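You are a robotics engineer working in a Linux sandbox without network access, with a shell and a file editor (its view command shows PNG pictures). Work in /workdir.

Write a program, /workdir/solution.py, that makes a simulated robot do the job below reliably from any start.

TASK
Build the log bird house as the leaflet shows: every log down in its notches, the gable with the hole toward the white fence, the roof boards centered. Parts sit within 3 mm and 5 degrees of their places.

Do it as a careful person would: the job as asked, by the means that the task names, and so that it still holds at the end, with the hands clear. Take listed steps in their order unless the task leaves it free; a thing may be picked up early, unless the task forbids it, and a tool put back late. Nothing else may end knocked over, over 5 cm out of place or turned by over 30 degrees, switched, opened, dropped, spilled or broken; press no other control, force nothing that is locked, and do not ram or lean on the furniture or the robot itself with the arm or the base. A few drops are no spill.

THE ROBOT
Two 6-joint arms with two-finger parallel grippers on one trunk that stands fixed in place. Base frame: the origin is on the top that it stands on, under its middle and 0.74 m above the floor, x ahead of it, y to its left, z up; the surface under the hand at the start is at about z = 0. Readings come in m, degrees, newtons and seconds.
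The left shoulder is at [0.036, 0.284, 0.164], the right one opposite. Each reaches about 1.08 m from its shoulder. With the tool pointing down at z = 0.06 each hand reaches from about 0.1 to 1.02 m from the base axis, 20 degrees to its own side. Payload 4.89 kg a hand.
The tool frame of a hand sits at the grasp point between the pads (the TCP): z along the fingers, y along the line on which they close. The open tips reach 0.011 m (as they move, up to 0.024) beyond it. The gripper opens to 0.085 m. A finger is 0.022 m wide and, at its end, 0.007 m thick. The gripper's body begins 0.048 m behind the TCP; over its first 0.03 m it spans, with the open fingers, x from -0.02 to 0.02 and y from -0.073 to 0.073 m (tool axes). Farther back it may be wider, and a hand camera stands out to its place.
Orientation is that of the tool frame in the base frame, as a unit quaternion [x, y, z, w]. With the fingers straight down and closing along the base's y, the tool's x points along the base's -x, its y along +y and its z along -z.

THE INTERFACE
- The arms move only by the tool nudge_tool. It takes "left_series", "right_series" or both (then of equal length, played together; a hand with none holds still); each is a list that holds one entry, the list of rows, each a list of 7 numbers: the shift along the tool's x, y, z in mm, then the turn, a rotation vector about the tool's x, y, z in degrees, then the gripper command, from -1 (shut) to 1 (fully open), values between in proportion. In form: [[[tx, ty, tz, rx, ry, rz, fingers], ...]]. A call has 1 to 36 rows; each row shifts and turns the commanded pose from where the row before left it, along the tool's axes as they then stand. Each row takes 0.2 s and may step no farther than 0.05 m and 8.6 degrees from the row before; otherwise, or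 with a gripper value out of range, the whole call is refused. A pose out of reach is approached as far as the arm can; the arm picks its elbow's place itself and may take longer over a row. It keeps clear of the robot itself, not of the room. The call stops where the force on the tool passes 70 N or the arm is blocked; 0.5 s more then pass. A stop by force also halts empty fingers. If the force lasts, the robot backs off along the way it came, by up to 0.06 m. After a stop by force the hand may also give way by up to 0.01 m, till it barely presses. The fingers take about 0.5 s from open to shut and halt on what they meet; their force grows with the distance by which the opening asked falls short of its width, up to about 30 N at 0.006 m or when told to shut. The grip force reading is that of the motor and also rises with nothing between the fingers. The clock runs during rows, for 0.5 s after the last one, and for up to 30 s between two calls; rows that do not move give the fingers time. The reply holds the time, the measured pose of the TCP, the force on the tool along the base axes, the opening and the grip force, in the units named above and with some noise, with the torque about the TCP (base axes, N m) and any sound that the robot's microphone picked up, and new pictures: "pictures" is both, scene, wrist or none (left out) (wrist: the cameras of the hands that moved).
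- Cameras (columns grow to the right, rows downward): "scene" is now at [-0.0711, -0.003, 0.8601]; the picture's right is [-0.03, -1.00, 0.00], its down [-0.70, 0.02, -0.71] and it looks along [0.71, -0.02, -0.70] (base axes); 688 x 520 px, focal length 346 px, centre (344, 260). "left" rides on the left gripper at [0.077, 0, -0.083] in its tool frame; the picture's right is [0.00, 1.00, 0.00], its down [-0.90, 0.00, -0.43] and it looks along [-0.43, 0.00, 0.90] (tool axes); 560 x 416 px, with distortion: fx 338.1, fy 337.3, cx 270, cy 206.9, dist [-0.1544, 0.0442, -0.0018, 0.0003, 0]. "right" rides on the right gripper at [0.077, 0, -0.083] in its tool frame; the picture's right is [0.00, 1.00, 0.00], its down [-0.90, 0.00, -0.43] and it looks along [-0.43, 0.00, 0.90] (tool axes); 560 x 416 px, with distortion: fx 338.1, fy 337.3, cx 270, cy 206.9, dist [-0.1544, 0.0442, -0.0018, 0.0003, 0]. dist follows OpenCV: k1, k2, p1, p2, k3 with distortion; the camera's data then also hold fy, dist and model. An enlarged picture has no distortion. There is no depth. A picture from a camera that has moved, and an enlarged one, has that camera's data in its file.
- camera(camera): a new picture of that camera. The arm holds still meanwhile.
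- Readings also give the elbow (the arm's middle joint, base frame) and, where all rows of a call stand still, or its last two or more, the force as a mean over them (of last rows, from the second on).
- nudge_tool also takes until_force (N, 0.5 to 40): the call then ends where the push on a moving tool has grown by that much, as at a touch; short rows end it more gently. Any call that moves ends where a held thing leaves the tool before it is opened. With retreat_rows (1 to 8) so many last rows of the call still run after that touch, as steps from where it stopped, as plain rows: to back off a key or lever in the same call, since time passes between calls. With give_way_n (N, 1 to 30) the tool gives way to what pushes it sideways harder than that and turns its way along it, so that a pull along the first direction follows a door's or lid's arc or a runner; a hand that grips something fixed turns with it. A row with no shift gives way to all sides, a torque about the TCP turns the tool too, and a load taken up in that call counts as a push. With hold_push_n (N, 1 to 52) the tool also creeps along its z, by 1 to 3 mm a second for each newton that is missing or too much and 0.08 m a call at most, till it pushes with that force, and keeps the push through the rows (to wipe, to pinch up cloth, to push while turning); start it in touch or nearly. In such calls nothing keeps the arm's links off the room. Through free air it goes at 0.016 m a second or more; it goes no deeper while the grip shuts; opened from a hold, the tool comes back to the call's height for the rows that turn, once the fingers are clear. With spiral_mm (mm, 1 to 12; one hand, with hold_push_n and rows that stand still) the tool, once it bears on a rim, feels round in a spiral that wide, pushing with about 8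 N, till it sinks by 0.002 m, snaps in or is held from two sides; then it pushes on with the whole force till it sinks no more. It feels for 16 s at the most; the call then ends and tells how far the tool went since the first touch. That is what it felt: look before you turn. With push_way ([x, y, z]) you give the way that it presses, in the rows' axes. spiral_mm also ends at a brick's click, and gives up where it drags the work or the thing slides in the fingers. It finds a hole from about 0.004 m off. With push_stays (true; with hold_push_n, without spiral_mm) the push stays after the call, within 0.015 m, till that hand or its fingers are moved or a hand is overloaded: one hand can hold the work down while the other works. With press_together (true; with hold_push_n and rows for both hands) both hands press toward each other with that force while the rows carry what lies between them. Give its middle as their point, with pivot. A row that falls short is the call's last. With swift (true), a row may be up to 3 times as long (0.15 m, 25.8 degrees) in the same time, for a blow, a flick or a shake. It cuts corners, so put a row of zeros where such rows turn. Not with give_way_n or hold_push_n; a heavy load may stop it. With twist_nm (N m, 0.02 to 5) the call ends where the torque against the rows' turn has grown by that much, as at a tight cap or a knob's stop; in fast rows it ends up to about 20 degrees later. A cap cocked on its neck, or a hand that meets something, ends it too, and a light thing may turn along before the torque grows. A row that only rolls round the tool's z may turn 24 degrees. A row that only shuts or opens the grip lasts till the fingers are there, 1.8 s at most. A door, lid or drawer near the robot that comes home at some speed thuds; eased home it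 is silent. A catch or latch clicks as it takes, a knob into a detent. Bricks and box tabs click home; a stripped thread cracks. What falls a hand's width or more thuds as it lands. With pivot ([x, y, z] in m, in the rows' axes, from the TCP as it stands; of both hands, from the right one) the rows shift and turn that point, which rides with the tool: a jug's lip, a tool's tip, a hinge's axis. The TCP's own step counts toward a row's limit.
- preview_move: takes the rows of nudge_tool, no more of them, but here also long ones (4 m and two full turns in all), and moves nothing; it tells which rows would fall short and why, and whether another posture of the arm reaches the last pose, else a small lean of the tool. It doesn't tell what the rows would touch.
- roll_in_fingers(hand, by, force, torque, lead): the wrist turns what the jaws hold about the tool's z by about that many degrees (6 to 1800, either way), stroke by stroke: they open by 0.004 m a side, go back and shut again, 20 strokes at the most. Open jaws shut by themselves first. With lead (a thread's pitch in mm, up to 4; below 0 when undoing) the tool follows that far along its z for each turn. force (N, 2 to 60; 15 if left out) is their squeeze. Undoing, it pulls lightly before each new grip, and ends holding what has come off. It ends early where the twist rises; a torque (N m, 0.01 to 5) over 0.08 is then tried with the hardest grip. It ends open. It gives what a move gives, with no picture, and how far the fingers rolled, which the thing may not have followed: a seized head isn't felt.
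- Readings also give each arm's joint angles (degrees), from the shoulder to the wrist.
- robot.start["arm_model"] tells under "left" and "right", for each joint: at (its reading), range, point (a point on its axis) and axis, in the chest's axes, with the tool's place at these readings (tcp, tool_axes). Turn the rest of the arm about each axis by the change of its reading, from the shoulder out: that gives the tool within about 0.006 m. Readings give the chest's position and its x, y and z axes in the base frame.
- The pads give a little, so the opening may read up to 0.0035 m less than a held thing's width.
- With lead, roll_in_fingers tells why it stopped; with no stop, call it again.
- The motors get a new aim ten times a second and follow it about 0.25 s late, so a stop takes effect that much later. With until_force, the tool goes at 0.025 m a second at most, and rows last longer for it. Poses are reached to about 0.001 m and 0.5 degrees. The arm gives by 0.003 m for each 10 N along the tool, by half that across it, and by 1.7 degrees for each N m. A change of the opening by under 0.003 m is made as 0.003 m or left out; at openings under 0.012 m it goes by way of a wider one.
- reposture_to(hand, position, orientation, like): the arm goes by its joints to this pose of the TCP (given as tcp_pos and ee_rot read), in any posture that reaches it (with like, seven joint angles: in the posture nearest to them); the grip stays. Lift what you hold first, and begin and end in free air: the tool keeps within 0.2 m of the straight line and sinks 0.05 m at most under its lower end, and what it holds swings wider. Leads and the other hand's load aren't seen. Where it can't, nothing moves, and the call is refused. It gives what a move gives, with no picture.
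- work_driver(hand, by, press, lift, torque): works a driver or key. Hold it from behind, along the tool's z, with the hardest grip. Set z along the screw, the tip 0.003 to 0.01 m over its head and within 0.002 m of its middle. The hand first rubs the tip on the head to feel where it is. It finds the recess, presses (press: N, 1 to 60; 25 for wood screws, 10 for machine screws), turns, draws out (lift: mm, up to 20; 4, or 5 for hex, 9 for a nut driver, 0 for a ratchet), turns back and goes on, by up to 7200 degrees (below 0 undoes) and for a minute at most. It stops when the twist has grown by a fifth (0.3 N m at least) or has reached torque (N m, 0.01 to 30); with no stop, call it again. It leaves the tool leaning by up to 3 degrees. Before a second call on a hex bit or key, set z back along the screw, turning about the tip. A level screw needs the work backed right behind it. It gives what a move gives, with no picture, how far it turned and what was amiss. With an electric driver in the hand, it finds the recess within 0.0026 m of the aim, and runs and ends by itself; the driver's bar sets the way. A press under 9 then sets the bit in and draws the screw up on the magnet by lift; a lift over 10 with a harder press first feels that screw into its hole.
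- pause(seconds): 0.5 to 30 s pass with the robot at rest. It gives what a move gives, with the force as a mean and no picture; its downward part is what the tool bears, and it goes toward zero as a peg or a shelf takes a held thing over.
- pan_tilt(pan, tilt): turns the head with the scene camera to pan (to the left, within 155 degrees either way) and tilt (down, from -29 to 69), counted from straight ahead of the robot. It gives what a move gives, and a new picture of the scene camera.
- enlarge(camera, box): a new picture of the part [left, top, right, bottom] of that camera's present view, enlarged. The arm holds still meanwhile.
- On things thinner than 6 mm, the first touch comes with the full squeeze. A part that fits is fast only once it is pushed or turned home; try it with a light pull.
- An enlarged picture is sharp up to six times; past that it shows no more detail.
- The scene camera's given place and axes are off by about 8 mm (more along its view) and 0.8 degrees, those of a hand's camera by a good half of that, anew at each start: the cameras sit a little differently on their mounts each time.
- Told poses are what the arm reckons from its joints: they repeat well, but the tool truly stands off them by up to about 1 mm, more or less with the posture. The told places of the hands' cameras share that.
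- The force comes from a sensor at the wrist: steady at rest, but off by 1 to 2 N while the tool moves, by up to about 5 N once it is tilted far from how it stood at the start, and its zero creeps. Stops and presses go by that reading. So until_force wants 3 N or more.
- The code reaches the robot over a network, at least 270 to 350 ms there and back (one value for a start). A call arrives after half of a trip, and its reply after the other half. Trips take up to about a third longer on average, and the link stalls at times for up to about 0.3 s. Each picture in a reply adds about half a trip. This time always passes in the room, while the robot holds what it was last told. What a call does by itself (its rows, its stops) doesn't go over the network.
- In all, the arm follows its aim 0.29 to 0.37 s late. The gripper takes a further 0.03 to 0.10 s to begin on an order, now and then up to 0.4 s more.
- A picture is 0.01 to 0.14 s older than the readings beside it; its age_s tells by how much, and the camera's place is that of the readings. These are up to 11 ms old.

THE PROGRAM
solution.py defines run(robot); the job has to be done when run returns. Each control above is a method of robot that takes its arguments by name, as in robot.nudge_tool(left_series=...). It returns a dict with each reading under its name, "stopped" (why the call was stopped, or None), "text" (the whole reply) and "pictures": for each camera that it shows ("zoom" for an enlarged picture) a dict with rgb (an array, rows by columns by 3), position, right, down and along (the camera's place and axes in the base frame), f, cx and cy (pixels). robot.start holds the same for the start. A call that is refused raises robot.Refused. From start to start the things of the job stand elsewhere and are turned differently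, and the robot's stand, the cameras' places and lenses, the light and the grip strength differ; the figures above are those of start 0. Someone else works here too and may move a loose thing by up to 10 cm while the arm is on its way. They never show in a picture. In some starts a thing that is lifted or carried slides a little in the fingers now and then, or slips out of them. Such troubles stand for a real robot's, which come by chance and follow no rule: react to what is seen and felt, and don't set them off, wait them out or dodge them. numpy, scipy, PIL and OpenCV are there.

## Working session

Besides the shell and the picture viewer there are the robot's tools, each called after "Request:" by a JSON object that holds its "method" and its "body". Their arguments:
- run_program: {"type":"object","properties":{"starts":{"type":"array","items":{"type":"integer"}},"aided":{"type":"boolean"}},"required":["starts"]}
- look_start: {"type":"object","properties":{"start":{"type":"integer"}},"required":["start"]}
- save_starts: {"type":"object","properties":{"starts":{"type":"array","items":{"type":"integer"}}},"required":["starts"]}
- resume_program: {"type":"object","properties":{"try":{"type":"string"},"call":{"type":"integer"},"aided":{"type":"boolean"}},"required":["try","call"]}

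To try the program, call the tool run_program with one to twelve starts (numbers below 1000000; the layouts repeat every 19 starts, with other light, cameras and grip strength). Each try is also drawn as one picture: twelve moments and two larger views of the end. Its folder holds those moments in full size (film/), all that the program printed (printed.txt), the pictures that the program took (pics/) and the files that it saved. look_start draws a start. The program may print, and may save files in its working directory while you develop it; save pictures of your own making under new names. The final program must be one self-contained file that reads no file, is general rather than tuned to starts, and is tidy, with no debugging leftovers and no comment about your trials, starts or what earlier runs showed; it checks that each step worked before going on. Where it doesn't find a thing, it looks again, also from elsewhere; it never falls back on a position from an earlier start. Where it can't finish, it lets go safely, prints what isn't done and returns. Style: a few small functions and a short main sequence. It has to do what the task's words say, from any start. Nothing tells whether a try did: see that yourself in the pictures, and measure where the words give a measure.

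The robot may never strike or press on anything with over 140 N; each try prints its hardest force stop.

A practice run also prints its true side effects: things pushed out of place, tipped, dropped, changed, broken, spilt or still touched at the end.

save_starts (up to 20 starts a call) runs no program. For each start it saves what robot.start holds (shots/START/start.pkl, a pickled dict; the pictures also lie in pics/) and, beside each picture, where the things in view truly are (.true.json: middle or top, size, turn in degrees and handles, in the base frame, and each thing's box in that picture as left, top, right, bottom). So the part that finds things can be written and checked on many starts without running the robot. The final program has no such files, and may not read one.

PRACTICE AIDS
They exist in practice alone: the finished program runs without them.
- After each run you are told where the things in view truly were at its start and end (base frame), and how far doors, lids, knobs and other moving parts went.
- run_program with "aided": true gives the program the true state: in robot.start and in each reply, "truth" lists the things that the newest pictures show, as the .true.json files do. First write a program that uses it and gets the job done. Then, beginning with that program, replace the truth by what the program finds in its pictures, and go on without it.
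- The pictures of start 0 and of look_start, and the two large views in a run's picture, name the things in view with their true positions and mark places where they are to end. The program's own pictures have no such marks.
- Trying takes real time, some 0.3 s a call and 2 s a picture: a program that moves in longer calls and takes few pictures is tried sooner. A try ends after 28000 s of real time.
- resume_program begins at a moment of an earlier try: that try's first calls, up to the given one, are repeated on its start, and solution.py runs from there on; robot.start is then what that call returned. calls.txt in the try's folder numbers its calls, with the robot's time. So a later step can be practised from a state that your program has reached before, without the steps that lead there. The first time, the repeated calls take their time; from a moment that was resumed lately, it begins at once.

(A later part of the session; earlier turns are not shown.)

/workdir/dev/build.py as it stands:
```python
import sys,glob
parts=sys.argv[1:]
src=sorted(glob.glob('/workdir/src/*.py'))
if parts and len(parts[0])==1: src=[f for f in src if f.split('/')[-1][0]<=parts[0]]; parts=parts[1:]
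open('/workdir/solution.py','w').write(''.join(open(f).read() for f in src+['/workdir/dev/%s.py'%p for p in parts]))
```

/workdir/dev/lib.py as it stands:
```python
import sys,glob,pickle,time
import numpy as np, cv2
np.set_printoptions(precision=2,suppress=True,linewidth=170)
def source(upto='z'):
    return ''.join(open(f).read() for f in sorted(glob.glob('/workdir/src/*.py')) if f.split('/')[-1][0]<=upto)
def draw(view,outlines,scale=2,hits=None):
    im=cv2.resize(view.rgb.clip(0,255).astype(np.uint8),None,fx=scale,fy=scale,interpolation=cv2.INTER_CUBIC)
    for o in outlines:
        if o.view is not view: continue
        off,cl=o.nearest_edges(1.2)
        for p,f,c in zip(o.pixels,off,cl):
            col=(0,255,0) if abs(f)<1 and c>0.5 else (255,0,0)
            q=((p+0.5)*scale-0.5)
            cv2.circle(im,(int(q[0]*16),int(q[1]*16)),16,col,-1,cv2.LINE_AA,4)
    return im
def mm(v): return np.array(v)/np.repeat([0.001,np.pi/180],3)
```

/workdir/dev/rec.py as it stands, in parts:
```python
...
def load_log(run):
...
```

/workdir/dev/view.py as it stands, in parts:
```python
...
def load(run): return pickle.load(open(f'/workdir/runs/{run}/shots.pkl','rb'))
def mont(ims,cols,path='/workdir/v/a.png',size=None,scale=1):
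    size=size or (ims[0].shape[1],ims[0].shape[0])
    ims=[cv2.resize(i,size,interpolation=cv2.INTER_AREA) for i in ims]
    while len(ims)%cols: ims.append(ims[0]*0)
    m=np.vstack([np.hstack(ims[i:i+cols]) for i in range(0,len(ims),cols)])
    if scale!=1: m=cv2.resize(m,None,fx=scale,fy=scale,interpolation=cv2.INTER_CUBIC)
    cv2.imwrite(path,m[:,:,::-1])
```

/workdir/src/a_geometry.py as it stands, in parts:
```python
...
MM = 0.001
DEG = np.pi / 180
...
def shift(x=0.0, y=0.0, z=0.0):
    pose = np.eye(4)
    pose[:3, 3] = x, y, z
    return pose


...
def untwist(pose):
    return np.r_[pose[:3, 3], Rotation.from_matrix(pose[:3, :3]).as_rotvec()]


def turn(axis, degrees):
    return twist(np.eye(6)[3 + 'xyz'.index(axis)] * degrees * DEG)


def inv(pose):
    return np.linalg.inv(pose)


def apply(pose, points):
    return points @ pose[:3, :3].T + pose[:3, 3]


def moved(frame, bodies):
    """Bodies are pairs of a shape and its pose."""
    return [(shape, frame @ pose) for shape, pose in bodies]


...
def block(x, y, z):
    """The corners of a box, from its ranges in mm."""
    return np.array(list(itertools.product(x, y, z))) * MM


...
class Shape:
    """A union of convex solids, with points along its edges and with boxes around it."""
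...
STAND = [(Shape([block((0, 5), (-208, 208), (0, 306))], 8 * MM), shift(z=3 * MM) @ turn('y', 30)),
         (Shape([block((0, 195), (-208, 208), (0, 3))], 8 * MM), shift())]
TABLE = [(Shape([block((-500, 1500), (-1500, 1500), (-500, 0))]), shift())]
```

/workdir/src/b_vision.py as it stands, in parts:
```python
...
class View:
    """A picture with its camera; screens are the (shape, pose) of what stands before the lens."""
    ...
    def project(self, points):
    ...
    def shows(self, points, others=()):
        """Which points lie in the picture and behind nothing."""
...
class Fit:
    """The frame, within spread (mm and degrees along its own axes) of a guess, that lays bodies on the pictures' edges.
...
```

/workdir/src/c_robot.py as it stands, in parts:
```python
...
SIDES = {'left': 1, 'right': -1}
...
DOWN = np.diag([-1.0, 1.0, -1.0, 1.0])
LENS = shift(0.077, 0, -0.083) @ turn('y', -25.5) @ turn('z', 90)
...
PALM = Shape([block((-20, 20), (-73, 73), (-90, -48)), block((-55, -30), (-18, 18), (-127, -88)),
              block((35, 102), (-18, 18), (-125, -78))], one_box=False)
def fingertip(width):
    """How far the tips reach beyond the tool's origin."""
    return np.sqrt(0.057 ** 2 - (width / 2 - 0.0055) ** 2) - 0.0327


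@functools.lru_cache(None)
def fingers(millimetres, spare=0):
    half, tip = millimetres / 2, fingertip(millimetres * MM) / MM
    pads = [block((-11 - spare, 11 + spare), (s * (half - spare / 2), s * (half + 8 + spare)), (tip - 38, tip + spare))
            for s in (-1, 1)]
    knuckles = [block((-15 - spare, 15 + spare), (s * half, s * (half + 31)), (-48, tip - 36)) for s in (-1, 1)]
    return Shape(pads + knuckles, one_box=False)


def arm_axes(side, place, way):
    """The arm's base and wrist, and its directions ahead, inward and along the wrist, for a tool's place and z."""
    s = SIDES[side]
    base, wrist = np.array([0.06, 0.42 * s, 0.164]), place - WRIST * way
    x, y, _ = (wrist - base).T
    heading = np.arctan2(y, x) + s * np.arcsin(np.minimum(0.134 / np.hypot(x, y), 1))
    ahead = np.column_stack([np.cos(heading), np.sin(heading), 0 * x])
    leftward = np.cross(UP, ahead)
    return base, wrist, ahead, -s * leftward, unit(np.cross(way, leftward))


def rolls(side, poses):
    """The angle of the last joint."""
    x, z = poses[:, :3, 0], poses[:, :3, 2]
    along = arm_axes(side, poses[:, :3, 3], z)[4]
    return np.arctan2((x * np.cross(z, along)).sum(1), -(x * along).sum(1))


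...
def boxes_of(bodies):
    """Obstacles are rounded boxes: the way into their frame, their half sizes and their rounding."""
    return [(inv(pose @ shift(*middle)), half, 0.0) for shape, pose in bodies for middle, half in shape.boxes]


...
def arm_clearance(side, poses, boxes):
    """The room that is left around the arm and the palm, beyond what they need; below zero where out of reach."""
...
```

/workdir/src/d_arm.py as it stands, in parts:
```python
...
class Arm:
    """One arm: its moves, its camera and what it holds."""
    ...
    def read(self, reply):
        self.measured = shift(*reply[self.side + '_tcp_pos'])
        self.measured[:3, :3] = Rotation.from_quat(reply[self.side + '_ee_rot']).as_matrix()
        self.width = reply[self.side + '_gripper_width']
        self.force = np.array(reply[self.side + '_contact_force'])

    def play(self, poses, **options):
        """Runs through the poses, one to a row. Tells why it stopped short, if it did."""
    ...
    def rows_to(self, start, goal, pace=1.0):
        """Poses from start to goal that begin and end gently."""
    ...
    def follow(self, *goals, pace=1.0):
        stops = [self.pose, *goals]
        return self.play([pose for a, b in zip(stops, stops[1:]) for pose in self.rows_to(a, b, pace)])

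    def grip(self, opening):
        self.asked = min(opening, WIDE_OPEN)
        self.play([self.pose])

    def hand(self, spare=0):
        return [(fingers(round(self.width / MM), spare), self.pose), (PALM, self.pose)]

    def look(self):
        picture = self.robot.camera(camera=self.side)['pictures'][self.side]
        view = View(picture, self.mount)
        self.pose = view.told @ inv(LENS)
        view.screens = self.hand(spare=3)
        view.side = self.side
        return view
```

View /workdir/v/a.png

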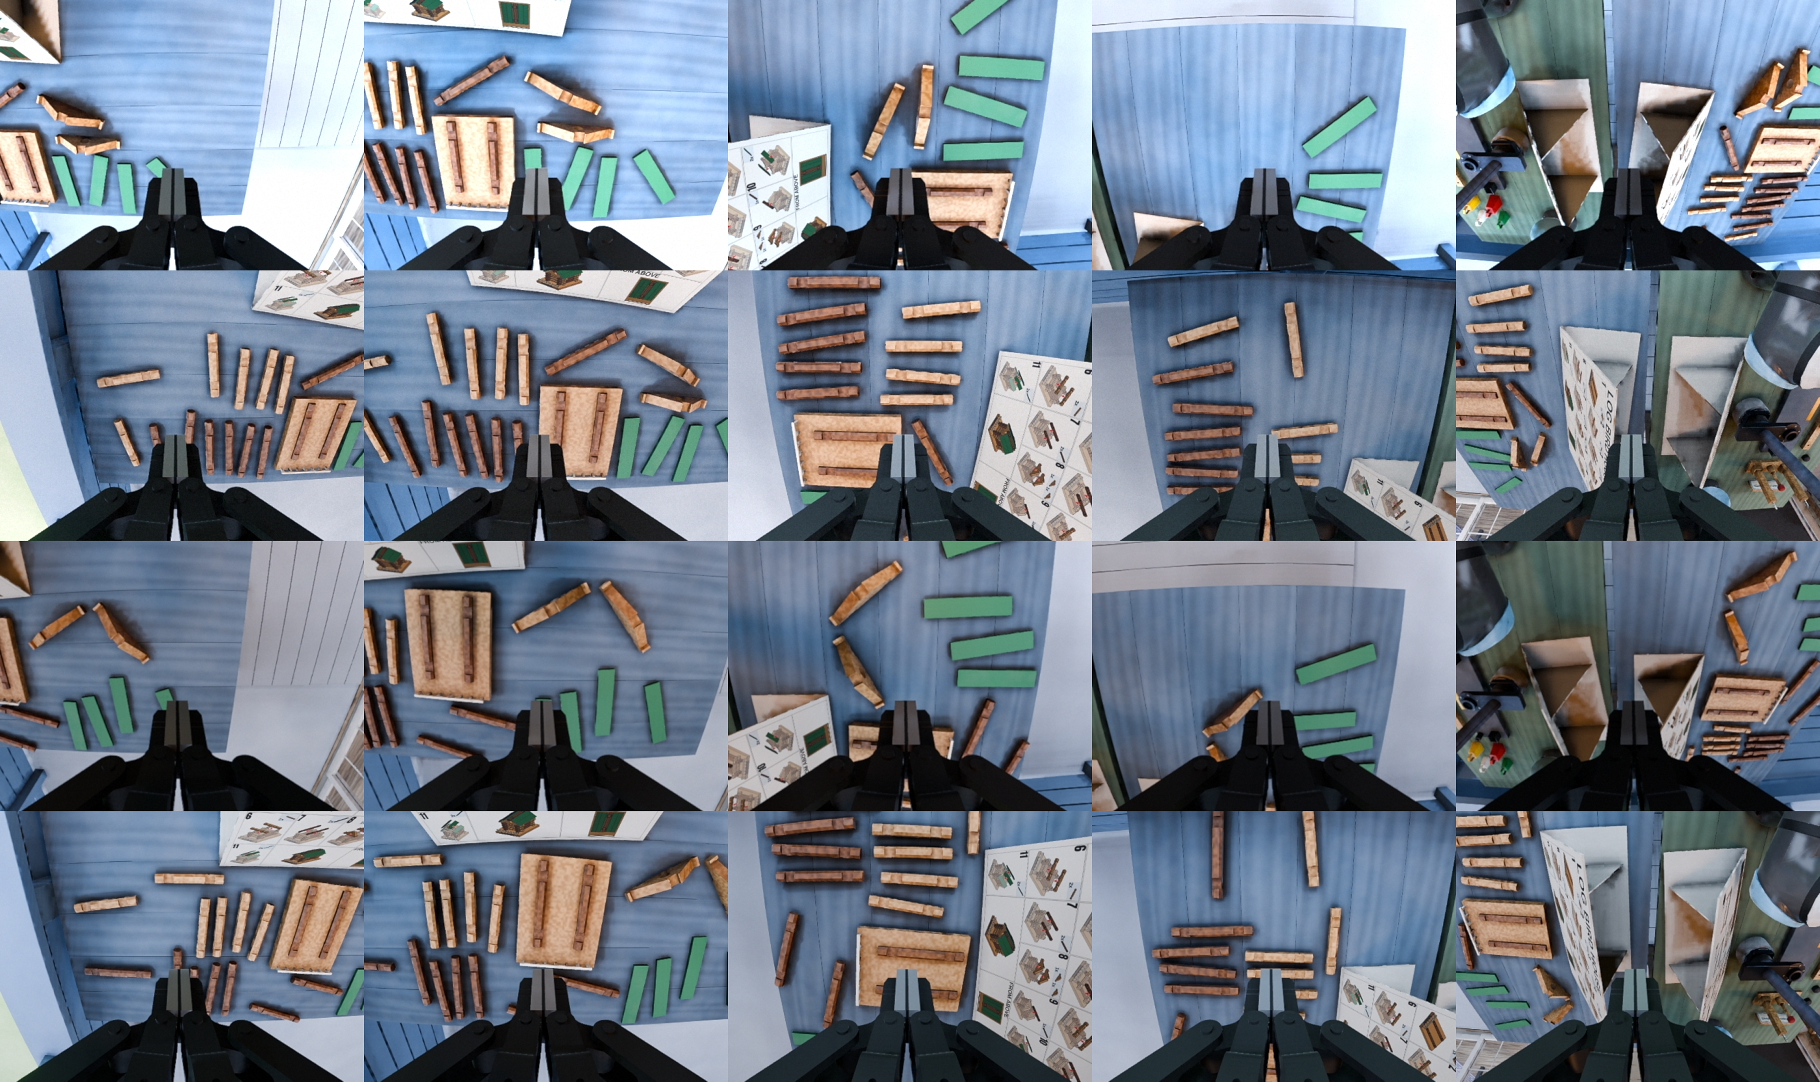

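```bash
cd /workdir; cat > dev/svy.py <<'E'
import sys; sys.path.insert(0,'/workdir/dev')
from lib import *; from view import *; from rec import *
import json
exec(source('d'))
def views_of(run,mounts=None):
    L=load_log(run); out=[]; w={}
    for name,a,r in L:
        for side in SIDES:
            if side+'_gripper_width' in r: w[side]=r[side+'_gripper_width']
        if name=='camera':
            side=a['camera']; v=View(r['pictures'][side],mounts[side] if mounts else np.eye(4)); T=v.told@inv(LENS)
            v.screens=[(fingers(round(w[side]/MM),3),T),(PALM,T)]; v.side=side; v.tool=T; out.append(v)
    return out
def truth(n):
    return json.load(open(f'/workdir/shots/{n%19}/pics/000_scene.true.json'))['things']
def xyyaw(p): return np.array([p[0,3]*1000,p[1,3]*1000,np.degrees(np.arctan2(p[1,0],p[0,0]))])
E
cat > /tmp/t.py <<'E'
exec(open('/workdir/dev/svy.py').read())
ims=[]
for n in range(12):
    V=views_of(f'007_start{n}'); V=[V[i] for i in (0,1,4,5,6,9,10,13,14,15)]
    S=[V[4],V[9]]
    t=time.time(); res=[]
    for xs,yaw in (((0.07,),0),((0.53,0.59),180)):
        fits=[Fit(S,STAND,shift(x,y)@turn('z',yaw),(35,35,3,1,1,14)) for x in xs for y in(-.12,-.06,0,.06,.12)]
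        fits.sort(key=lambda f:-f.match); res.append(fits[0])
        print(n,xyyaw(fits[0].pose),[round(f.match,2) for f in fits],end=' ')
    print(round(time.time()-t,1))
    if n in(4,10): ims+=[draw(v,res[0].outlines+res[1].outlines) for v in S]
mont(ims,2,scale=0.75)
E
python3 /tmp/t.py
```

```text
0 [  70. -120.    0.] [0.0, 0.0, 0.0, 0.0, 0.0] 0 [ 530. -120.  180.] [0.0, 0.0, 0.0, 0.0, 0.0, 0.0, 0.0, 0.0, 0.0, 0.0] 0.0
1 [  70. -120.    0.] [0.0, 0.0, 0.0, 0.0, 0.0] 1 [ 530. -120.  180.] [0.0, 0.0, 0.0, 0.0, 0.0, 0.0, 0.0, 0.0, 0.0, 0.0] 0.0
2 [  70. -120.    0.] [0.0, 0.0, 0.0, 0.0, 0.0] 2 [ 530. -120.  180.] [0.0, 0.0, 0.0, 0.0, 0.0, 0.0, 0.0, 0.0, 0.0, 0.0] 0.0
3 [  70. -120.    0.] [0.0, 0.0, 0.0, 0.0, 0.0] 3 [ 530. -120.  180.] [0.0, 0.0, 0.0, 0.0, 0.0, 0.0, 0.0, 0.0, 0.0, 0.0] 0.0
4 [  70. -120.    0.] [0.0, 0.0, 0.0, 0.0, 0.0] 4 [ 530. -120.  180.] [0.0, 0.0, 0.0, 0.0, 0.0, 0.0, 0.0, 0.0, 0.0, 0.0] 0.0
5 [  70. -120.    0.] [0.0, 0.0, 0.0, 0.0, 0.0] 5 [ 530. -120.  180.] [0.0, 0.0, 0.0, 0.0, 0.0, 0.0, 0.0, 0.0, 0.0, 0.0] 0.0
6 [  70. -120.    0.] [0.0, 0.0, 0.0, 0.0, 0.0] 6 [ 530. -120.  180.] [0.0, 0.0, 0.0, 0.0, 0.0, 0.0, 0.0, 0.0, 0.0, 0.0] 0.0
7 [  70. -120.    0.] [0.0, 0.0, 0.0, 0.0, 0.0] 7 [ 530. -120.  180.] [0.0, 0.0, 0.0, 0.0, 0.0, 0.0, 0.0, 0.0, 0.0, 0.0] 0.0
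8 [  70. -120.    0.] [0.0, 0.0, 0.0, 0.0, 0.0] 8 [ 530. -120.  180.] [0.0, 0.0, 0.0, 0.0, 0.0, 0.0, 0.0, 0.0, 0.0, 0.0] 0.0
9 [  70. -120.    0.] [0.0, 0.0, 0.0, 0.0, 0.0] 9 [ 530. -120.  180.] [0.0, 0.0, 0.0, 0.0, 0.0, 0.0, 0.0, 0.0, 0.0, 0.0] 0.0
10 [  70. -120.    0.] [0.0, 0.0, 0.0, 0.0, 0.0] 10 [ 530. -120.  180.] [0.0, 0.0, 0.0, 0.0, 0.0, 0.0, 0.0, 0.0, 0.0, 0.0] 0.0
11 [  70. -120.    0.] [0.0, 0.0, 0.0, 0.0, 0.0] 11 [ 530. -120.  180.] [0.0, 0.0, 0.0, 0.0, 0.0, 0.0, 0.0, 0.0, 0.0, 0.0] 0.0
```

View /workdir/v/a.png

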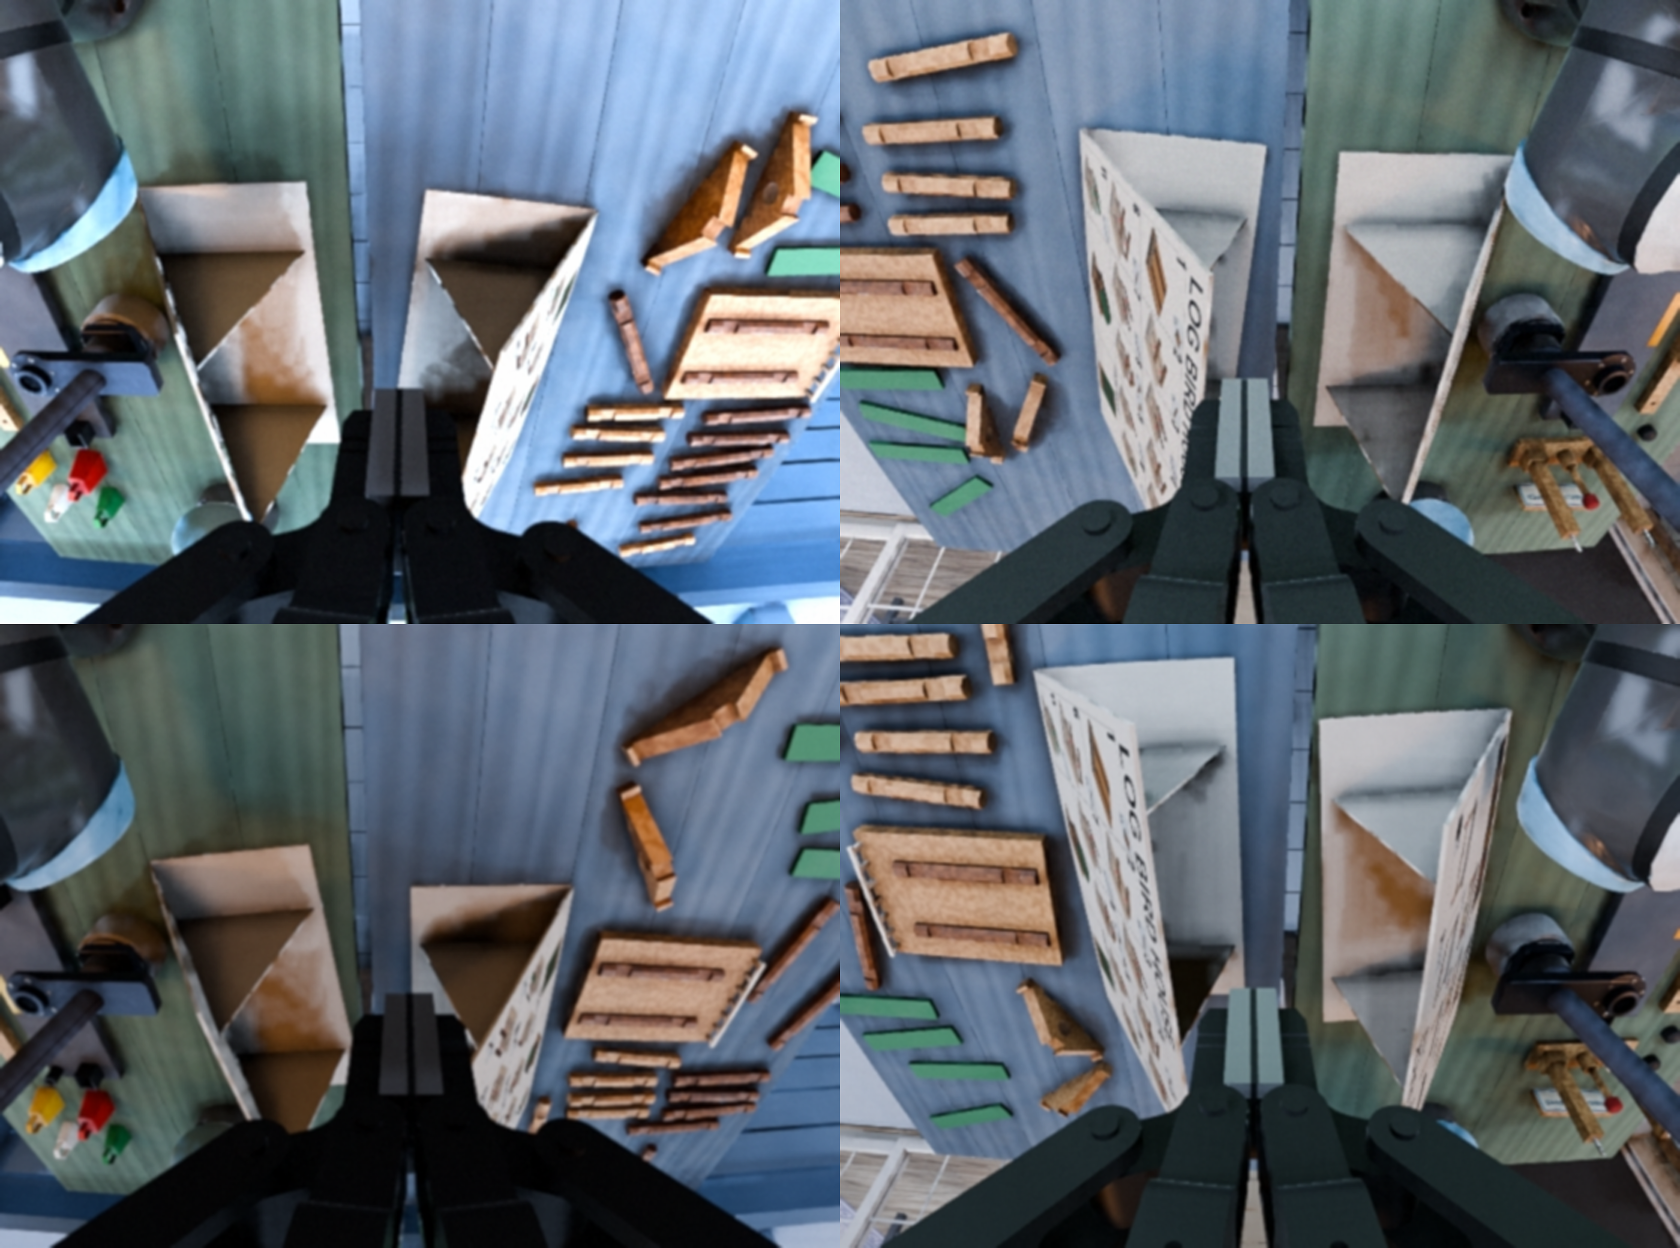

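```bash
cd /workdir; python3 - <<'E'
s=open('/workdir/src/c_robot.py').read()
a=s.index('@functools.lru_cache(None)'); b=s.index('def arm_axes')
s=s[:a]+'''@functools.lru_cache(None)
def fingers(millimetres):
    half, tip = millimetres / 2, fingertip(millimetres * MM) / MM
    pads = [block((-11, 11), (s * half, s * (half + 8)), (tip - 38, tip)) for s in (-1, 1)]
    knuckles = [block((-15, 15), (s * half, s * (half + 31)), (-48, tip - 36)) for s in (-1, 1)]
    return Shape(pads + knuckles, one_box=False)


@functools.lru_cache(None)
def finger_screen(millimetres):
    """A little more than what the fingers hide from a camera."""
    half, tip = millimetres / 2, fingertip(millimetres * MM) / MM
    pads = [np.r_[block((-13, 13), (s * (half - 1.5), s * (half + 11)), (tip + 2,)),
                  block((-16, 16), (s * (half - 1.5), s * (half + 19)), (tip - 40,))] for s in (-1, 1)]
    knuckles = [np.r_[block((-17, 17), (s * (half - 1.5), s * (half + 27)), (tip - 35,)),
                      block((-22, 22), (s * 4, s * 73), (-52, -90))] for s in (-1, 1)]
    return Shape(pads + knuckles)


'''+s[b:]
open('/workdir/src/c_robot.py','w').write(s)
s=open('/workdir/dev/svy.py').read()
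s=s.replace("[(fingers(round(w[side]/MM),3),T),(PALM,T)]","[(finger_screen(round(w[side]/MM)),T)]")
open('/workdir/dev/svy.py','w').write(s)
E
cat > /tmp/t2.py <<'E'
exec(open('/workdir/dev/svy.py').read())
import pickle
M=pickle.load(open('/workdir/dev/mounts0.pkl','rb'))
S5=load('005_start0'); S6=load('006_start0')
ims=[]
L=load_log('007_start0'); P=[list(r['pictures'].values())[0] for name,a,r in L if name=='camera']
for pic,side,w in((P[0],'left',0),(S5[2][2],'left',20),(S5[12][2],'left',38),(S5[30][2],'right',47),(S6[12][2],'right',85),(S5[22][2],'left',20)):
    v=View(pic,M[side][0]); T=v.told@inv(LENS); v.screens=[(finger_screen(w),T)]
    g=np.stack(np.meshgrid(np.linspace(-1.2,1.2,330),np.linspace(-.9,.9,250)),-1).reshape(-1,2)
    pts=apply(v.pose,np.c_[g,np.ones(len(g))]*0.4)
    px=v.project(pts); seen=v.shows(pts)
    im=(255*(v.rgb/255).clip(0,1)**0.5).astype(np.uint8)
    for p in px[~seen][::2]:
        if 4<p[0]<555 and 4<p[1]<411: im[int(p[1]),int(p[0])]=(255,0,0)
    ims.append(im)
mont(ims,3)
E
python3 /tmp/t2.py
```

```text
(no output)
```

View /workdir/v/a.png

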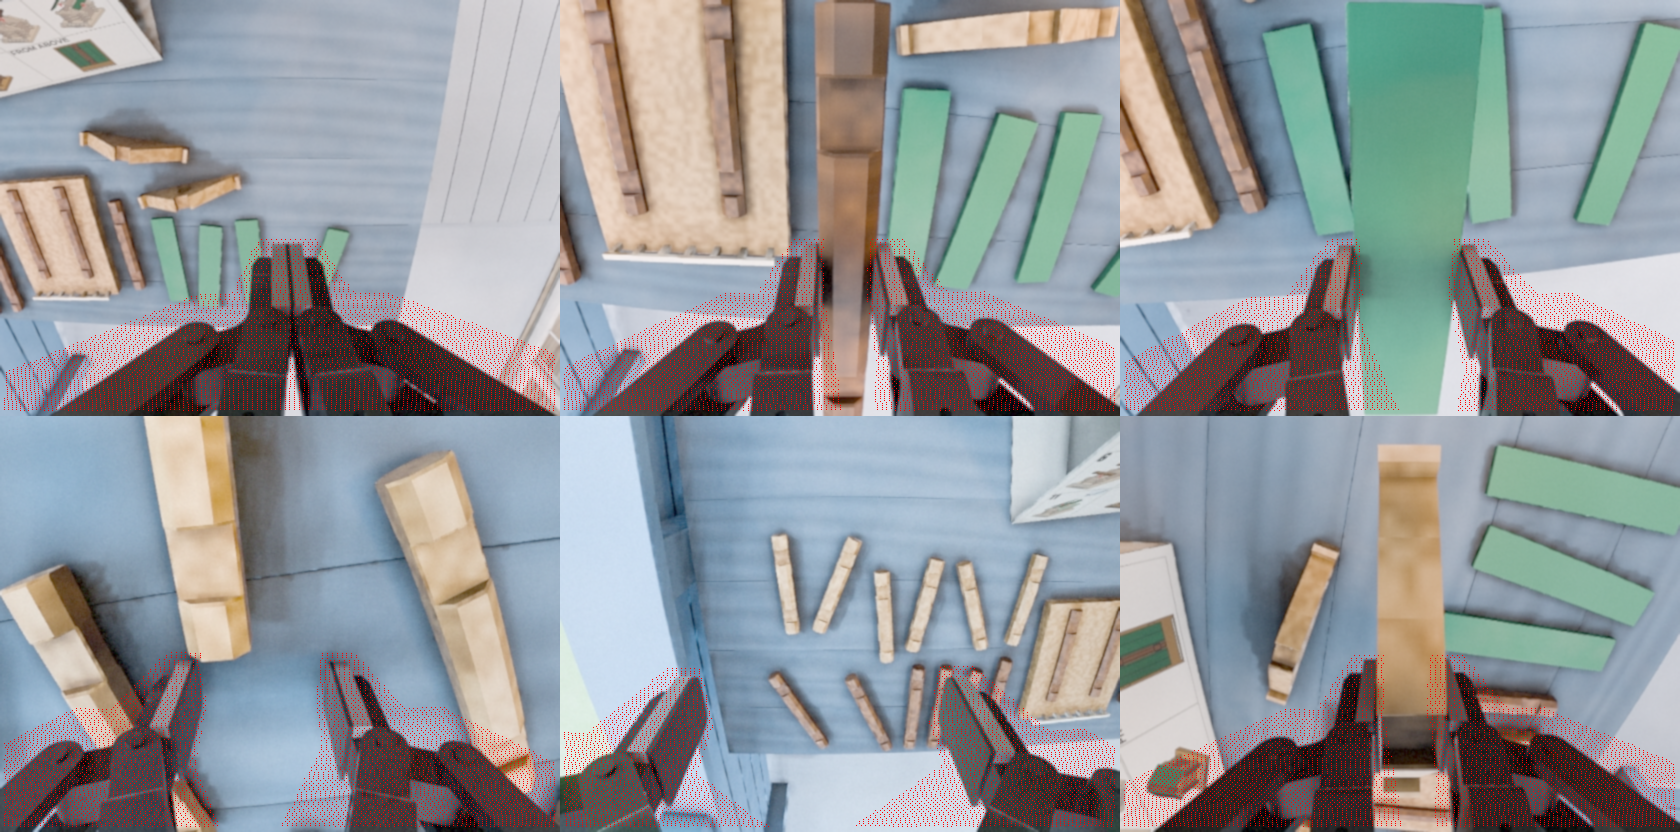

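```bash
cd /workdir; python3 /tmp/t.py
```

```text
0 [76.53 32.9  -2.43] [np.float64(0.78), np.float64(0.78), np.float64(0.57), np.float64(0.55), np.float64(0.46)] 0 [ 568.07   57.93 -171.56] [np.float64(0.79), np.float64(0.79), np.float64(0.62), np.float64(0.59), np.float64(0.52), np.float64(0.52), np.float64(0.44), np.float64(0.32), np.float64(0.24), np.float64(0.23)] 1.0
1 [69.14 42.66 -2.41] [np.float64(0.77), np.float64(0.76), np.float64(0.68), np.float64(0.61), np.float64(0.46)] 1 [553.69 -61.87 175.85] [np.float64(0.75), np.float64(0.72), np.float64(0.61), np.float64(0.61), np.float64(0.6), np.float64(0.57), np.float64(0.53), np.float64(0.49), np.float64(0.45), np.float64(0.43)] 0.9
2 [72.69 32.16 -3.17] [np.float64(0.67), np.float64(0.66), np.float64(0.56), np.float64(0.51), np.float64(0.39)] 2 [571.81  68.88 174.34] [np.float64(0.57), np.float64(0.44), np.float64(0.42), np.float64(0.36), np.float64(0.34), np.float64(0.32), np.float64(0.32), np.float64(0.32), np.float64(0.28), np.float64(0.19)] 1.0
3 [75.96 31.74 -1.24] [np.float64(0.61), np.float64(0.58), np.float64(0.54), np.float64(0.44), np.float64(0.43)] 3 [ 553.91  -59.71 -179.21] [np.float64(0.62), np.float64(0.61), np.float64(0.54), np.float64(0.53), np.float64(0.51), np.float64(0.45), np.float64(0.43), np.float64(0.42), np.float64(0.36), np.float64(0.35)] 0.9
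4 [ 65.94 -19.9    0.6 ] [np.float64(0.68), np.float64(0.67), np.float64(0.55), np.float64(0.49), np.float64(0.38)] 4 [553.75 -45.51 174.18] [np.float64(0.78), np.float64(0.73), np.float64(0.7), np.float64(0.52), np.float64(0.48), np.float64(0.48), np.float64(0.48), np.float64(0.47), np.float64(0.4), np.float64(0.38)] 0.9
5 [72.8  27.03 -2.88] [np.float64(0.56), np.float64(0.56), np.float64(0.49), np.float64(0.49), np.float64(0.4)] 5 [566.54 -66.35 176.29] [np.float64(0.71), np.float64(0.71), np.float64(0.66), np.float64(0.57), np.float64(0.54), np.float64(0.54), np.float64(0.53), np.float64(0.52), np.float64(0.43), np.float64(0.3)] 0.9
6 [68.02 23.89 -2.06] [np.float64(0.83), np.float64(0.83), np.float64(0.7), np.float64(0.68), np.float64(0.62)] 6 [539.38  62.05 177.45] [np.float64(0.64), np.float64(0.48), np.float64(0.47), np.float64(0.47), np.float64(0.38), np.float64(0.34), np.float64(0.34), np.float64(0.3), np.float64(0.28), np.float64(0.24)] 0.9
7 [ 73.13 126.56  -2.35] [np.float64(0.51), np.float64(0.48), np.float64(0.47), np.float64(0.46), np.float64(0.36)] 7 [ 540.93  113.36 -179.56] [np.float64(0.63), np.float64(0.54), np.float64(0.36), np.float64(0.36), np.float64(0.35), np.float64(0.35), np.float64(0.28), np.float64(0.23), np.float64(0.23), np.float64(0.21)] 1.0
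8 [87.12 97.24 -5.09] [np.float64(0.78), np.float64(0.73), np.float64(0.6), np.float64(0.45), np.float64(0.4)] 8 [ 556.59   42.21 -175.04] [np.float64(0.67), np.float64(0.66), np.float64(0.66), np.float64(0.6), np.float64(0.51), np.float64(0.49), np.float64(0.46), np.float64(0.46), np.float64(0.43), np.float64(0.42)] 0.9
9 [ 67.46 -17.3    0.85] [np.float64(0.58), np.float64(0.56), np.float64(0.54), np.float64(0.53), np.float64(0.35)] 9 [ 563.46  -14.38 -176.76] [np.float64(0.52), np.float64(0.52), np.float64(0.45), np.float64(0.44), np.float64(0.4), np.float64(0.39), np.float64(0.38), np.float64(0.38), np.float64(0.36), np.float64(0.36)] 0.9
10 [ 76.46 -94.23   5.36] [np.float64(0.73), np.float64(0.72), np.float64(0.49), np.float64(0.39), np.float64(0.39)] 10 [ 563.15 -139.39 -178.46] [np.float64(0.59), np.float64(0.56), np.float64(0.48), np.float64(0.46), np.float64(0.35), np.float64(0.35), np.float64(0.34), np.float64(0.34), np.float64(0.27), np.float64(0.25)] 0.9
11 [ 83.17 -82.11   5.29] [np.float64(0.69), np.float64(0.64), np.float64(0.54), np.float64(0.42), np.float64(0.41)] 11 [ 555.36  -36.49 -177.45] [np.float64(0.8), np.float64(0.8), np.float64(0.79), np.float64(0.79), np.float64(0.62), np.float64(0.62), np.float64(0.62), np.float64(0.6), np.float64(0.47), np.float64(0.45)] 0.9
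```

View /workdir/v/a.png

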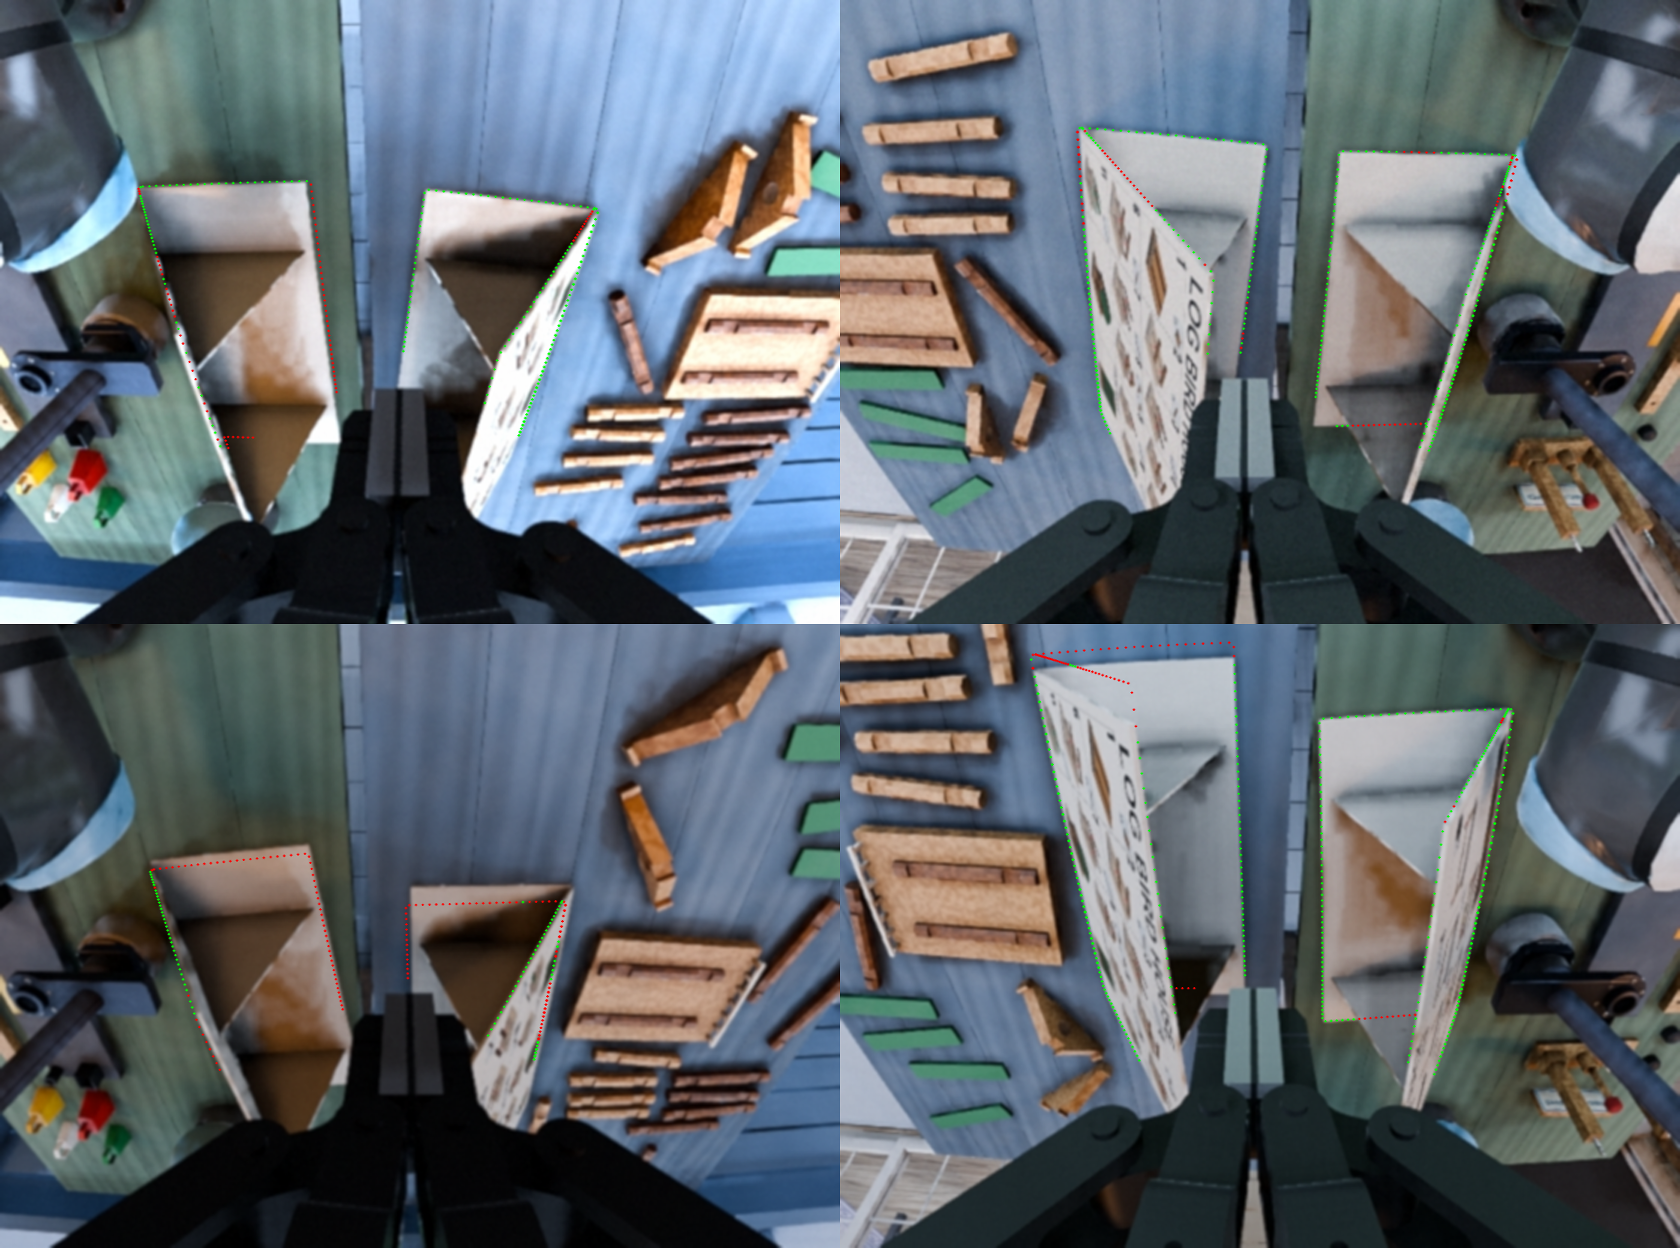

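```bash
cd /workdir; sed -i 's/view.screens = self.hand(spare=3)/view.screens = [(finger_screen(round(self.width \/ MM)), self.pose)]/; s/def hand(self, spare=0)/def hand(self)/; s/fingers(round(self.width \/ MM), spare)/fingers(round(self.width \/ MM))/' src/d_arm.py
cat > dev/lift0.py <<'E'


def tool(x, y, z, yaw=0, tilt=0):
    return shift(x, y, z) @ turn('z', yaw) @ turn('y', tilt) @ DOWN


def say(robot, arm, what):
    r = robot.pause(seconds=0.5)
    print(what, np.array(r[arm.side + '_tcp_pos']) * 1000, r[arm.side + '_contact_force'], r[arm.side + '_ft_torque'], r[arm.side + '_gripper_width'], r[arm.side + '_joint angles'])


def run(robot):
    L, R = [Arm(robot, side) for side in SIDES]
    for arm in L, R:
        s = SIDES[arm.side]
        arm.follow(shift(z=0.42 - arm.pose[2, 3]) @ arm.pose, tool(0.45, 0.3 * s, 0.42))
    L.follow(tool(0.36, 0.3, 0.45, -90, -10))
    stand = shift(0.066, -0.02)
    for step in ((0.05, 0.02), (-0.05, -0.02)):
        L.look()
        grasp = stand @ STAND[0][1] @ shift(0.0025, 0, 0.306 - 0.006) @ turn('z', 90) @ DOWN
        R.asked = 0.04
        R.follow(shift(z=0.06) @ grasp @ shift(z=-0.06), grasp @ shift(z=-0.06))
        R.look()
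        print(R.play(R.rows_to(R.pose, grasp, 0.3), until_force=8))
        say(robot, R, 'at')
        R.grip(0)
        say(robot, R, 'shut')
        R.follow(shift(z=0.015) @ R.pose, pace=0.2)
        say(robot, R, 'lifted')
        L.look()
        R.follow(shift(*step) @ R.pose, pace=0.3)
        say(robot, R, 'moved')
        L.look()
        R.follow(shift(z=-0.015) @ R.pose, pace=0.1)
        say(robot, R, 'down')
        R.grip(0.04)
        R.follow(R.pose @ shift(z=-0.06))
        say(robot, R, 'off')
        stand = shift(*step) @ stand
    R.follow(shift(z=0.06) @ R.pose, tool(0.45, -0.3, 0.42))
    L.look()
E
python3 dev/build.py d lift0 hook; python3 - <<'E'
import sys; sys.path.insert(0,'/workdir/dev')
from lib import *
exec(source('d')+open('/workdir/dev/lift0.py').read())
stand=shift(0.066,-0.02)
for yaw in(90,-90):
  g = stand @ STAND[0][1] @ shift(0.0025, 0, 0.306 - 0.006) @ turn('z', yaw) @ DOWN
  B=boxes_of(moved(stand,STAND)+moved(shift(0.554,-.045)@turn('z',174),STAND)+TABLE)
  P=np.array([g,g@shift(z=-.06),shift(z=.06)@g@shift(z=-.06),shift(.05,.02,.015)@g])
  for side in SIDES: print(yaw,side,g[:3,3],rolls(side,P)/DEG,arm_clearance(side,P,B)*1000)
E
```

```text
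90 left [ 0.22 -0.02  0.26] [128.63 126.47 126.47 123.48] [22. 22. 22. 22.]
90 right [ 0.22 -0.02  0.26] [54.82 56.94 56.94 56.52] [22. 22. 22. 22.]
-90 left [ 0.22 -0.02  0.26] [-51.37 -53.53 -53.53 -56.52] [22. 22. 22. 22.]
-90 right [ 0.22 -0.02  0.26] [-125.18 -123.06 -123.06 -123.48] [22. 22. 22. 22.]
```

Request:
{"method": "run_program", "body": {"starts": [4]}}

```text
start 4: the program ran to its end; ended at 72 s after 41 calls; force stops 0; side effects: none; picture: runs/008_start4/film.png
truly, at the start (base frame, m): bird house floor middle [0.854, -0.03, 0.022], turned 89.0 degrees; short log middle [0.703, -0.153, 0.011], turned 180.0 degrees; short log middle [0.689, -0.2, 0.011], turned 175.0 degrees; short log middle [0.689, -0.262, 0.011], turned 0.0 degrees; short log middle [0.656, -0.333, 0.011], turned 6.0 degrees; short log middle [0.873, -0.554, 0.011], turned -166.0 degrees; short log middle [0.685, -0.533, 0.011], turned 99.0 degrees; long log middle [0.913, -0.168, 0.011], turned -178.0 degrees; long log middle [0.906, -0.223, 0.011], turned 178.0 degrees; long log middle [0.895, -0.272, 0.011], turned -174.0 degrees; long log middle [0.892, -0.327, 0.011], turned -175.0 degrees; long log middle [0.863, -0.386, 0.011], turned 177.0 degrees; long log middle [0.903, -0.467, 0.011], turned -171.0 degrees; long log middle [0.663, -0.025, 0.011], turned 118.0 degrees; entrance gable middle [0.769, 0.199, 0.03], turned 85.0 degrees; plain gable middle [0.688, 0.169, 0.03], turned -115.0 degrees
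truly, at the end (base frame, m): bird house floor middle [0.854, -0.03, 0.022], turned 89.0 degrees; short log middle [0.703, -0.153, 0.011], turned 180.0 degrees; short log middle [0.689, -0.2, 0.011], turned 175.0 degrees; short log middle [0.689, -0.262, 0.011], turned 0.0 degrees; short log middle [0.656, -0.333, 0.011], turned 6.0 degrees; short log middle [0.873, -0.554, 0.011], turned -166.0 degrees; short log middle [0.685, -0.533, 0.011], turned 99.0 degrees; long log middle [0.913, -0.168, 0.011], turned -178.0 degrees; long log middle [0.906, -0.223, 0.011], turned 178.0 degrees; long log middle [0.895, -0.272, 0.011], turned -174.0 degrees; long log middle [0.892, -0.327, 0.011], turned -175.0 degrees; long log middle [0.863, -0.386, 0.011], turned 177.0 degrees; long log middle [0.903, -0.467, 0.011], turned -171.0 degrees; long log middle [0.663, -0.025, 0.011], turned 118.0 degrees; entrance gable middle [0.769, 0.199, 0.03], turned 85.0 degrees; plain gable middle [0.688, 0.169, 0.03], turned -115.0 degrees
None
at [218.2 -20.7 261.5] [0.8, -0.1, 0.5] [0.02, 0.06, 0.04] 0.0408 [39.1, -1.0, 0.0, 102.3, 77.2, 71.7, -54.8]
shut [218.5 -20.7 261.6] [1.4, -0.3, 0.3] [0.03, 0.02, 0.03] 0.0028 [39.1, -1.0, 0.0, 102.3, 77.2, 71.7, -54.8]
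lifted [218.  -20.9 276.8] [0.6, -0.8, -2.2] [0.15, -0.12, -0.03] 0.0028 [39.1, -1.4, 0.0, 100.4, 75.0, 71.7, -54.8]
moved [268.4  -0.9 276.5] [0.3, -0.9, -2.2] [0.13, -0.18, -0.03] 0.0028 [37.3, 5.1, 0.0, 93.6, 74.0, 72.3, -56.6]
down [268.4  -0.6 261.8] [1.9, -0.5, -0.1] [0.12, 0.0, -0.03] 0.0028 [37.2, 5.5, 0.0, 95.3, 76.0, 72.3, -56.7]
off [298.2  -0.8 312.9] [0.2, -0.9, -0.3] [0.11, 0.02, -0.01] 0.04 [35.3, 7.3, 0.0, 85.7, 67.6, 73.1, -58.6]
None
at [268.2  -0.9 262. ] [1.1, -0.5, 0.6] [0.12, 0.09, 0.0] 0.04 [37.4, 5.3, 0.0, 95.5, 76.3, 72.5, -56.4]
shut [268.   -0.8 261.3] [-0.2, -0.5, 0.6] [0.11, 0.04, -0.01] 0.0028 [37.4, 5.4, 0.0, 95.6, 76.4, 72.5, -56.5]
lifted [267.8  -0.9 276.5] [1.1, -0.8, -2.9] [0.11, -0.01, -0.05] 0.0028 [37.4, 4.9, 0.0, 93.8, 74.4, 72.5, -56.4]
moved [218.1 -21.3 276.6] [0.5, -0.7, -2.4] [0.12, -0.12, -0.01] 0.0028 [39.1, -1.5, 0.0, 100.5, 75.2, 71.8, -54.7]
down [218.2 -21.2 262.4] [2.4, -1.1, 0.7] [0.15, 0.08, -0.04] 0.0028 [39.1, -1.1, 0.0, 102.3, 77.1, 71.7, -54.9]
off [247.9 -21.4 312.9] [0.7, -0.6, 0.0] [0.09, 0.09, -0.01] 0.04 [36.9, 0.5, 0.0, 93.1, 68.9, 72.6, -57.0]
```

```bash
cd /workdir; cat > /tmp/t2.py <<'E'
exec(open('/workdir/dev/svy.py').read())
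V=views_of('008_start4')
g=shift(.066,-.02)
for v,dx in zip([v for v in V if v.side=='left'],(0,0,1,1,1,0,0)):
    f=Fit([v],STAND,shift(.05*dx,.02*dx)@g,(15,15,15,3,6,3)); print(mm(untwist(f.pose)),f.match)
mont([v.rgb.clip(0,255).astype(np.uint8) for v in V[:6]],3)
E
python3 /tmp/t2.py
```

```text
[ 57.24 -27.55  -4.11  -2.06  -0.91   0.64] 0.8258009400597971
[ 65.68 -26.54   5.92  -0.75  -1.76   0.31] 0.710237448070534
[116.7    2.07  16.75   2.06  -0.73  -0.07] 0.6099430354177298
[115.94   0.32   9.14  -0.23  -0.16   0.12] 0.7890894652284351
[117.98   2.31  14.65   2.44  -1.08  -0.13] 0.6256120513939286
[ 67.2  -26.18   6.24  -0.89  -1.93   0.35] 0.7651319471099312
[ 65.26 -25.12  -7.84  -0.21  -1.26   0.25] 0.7583792530634816
```

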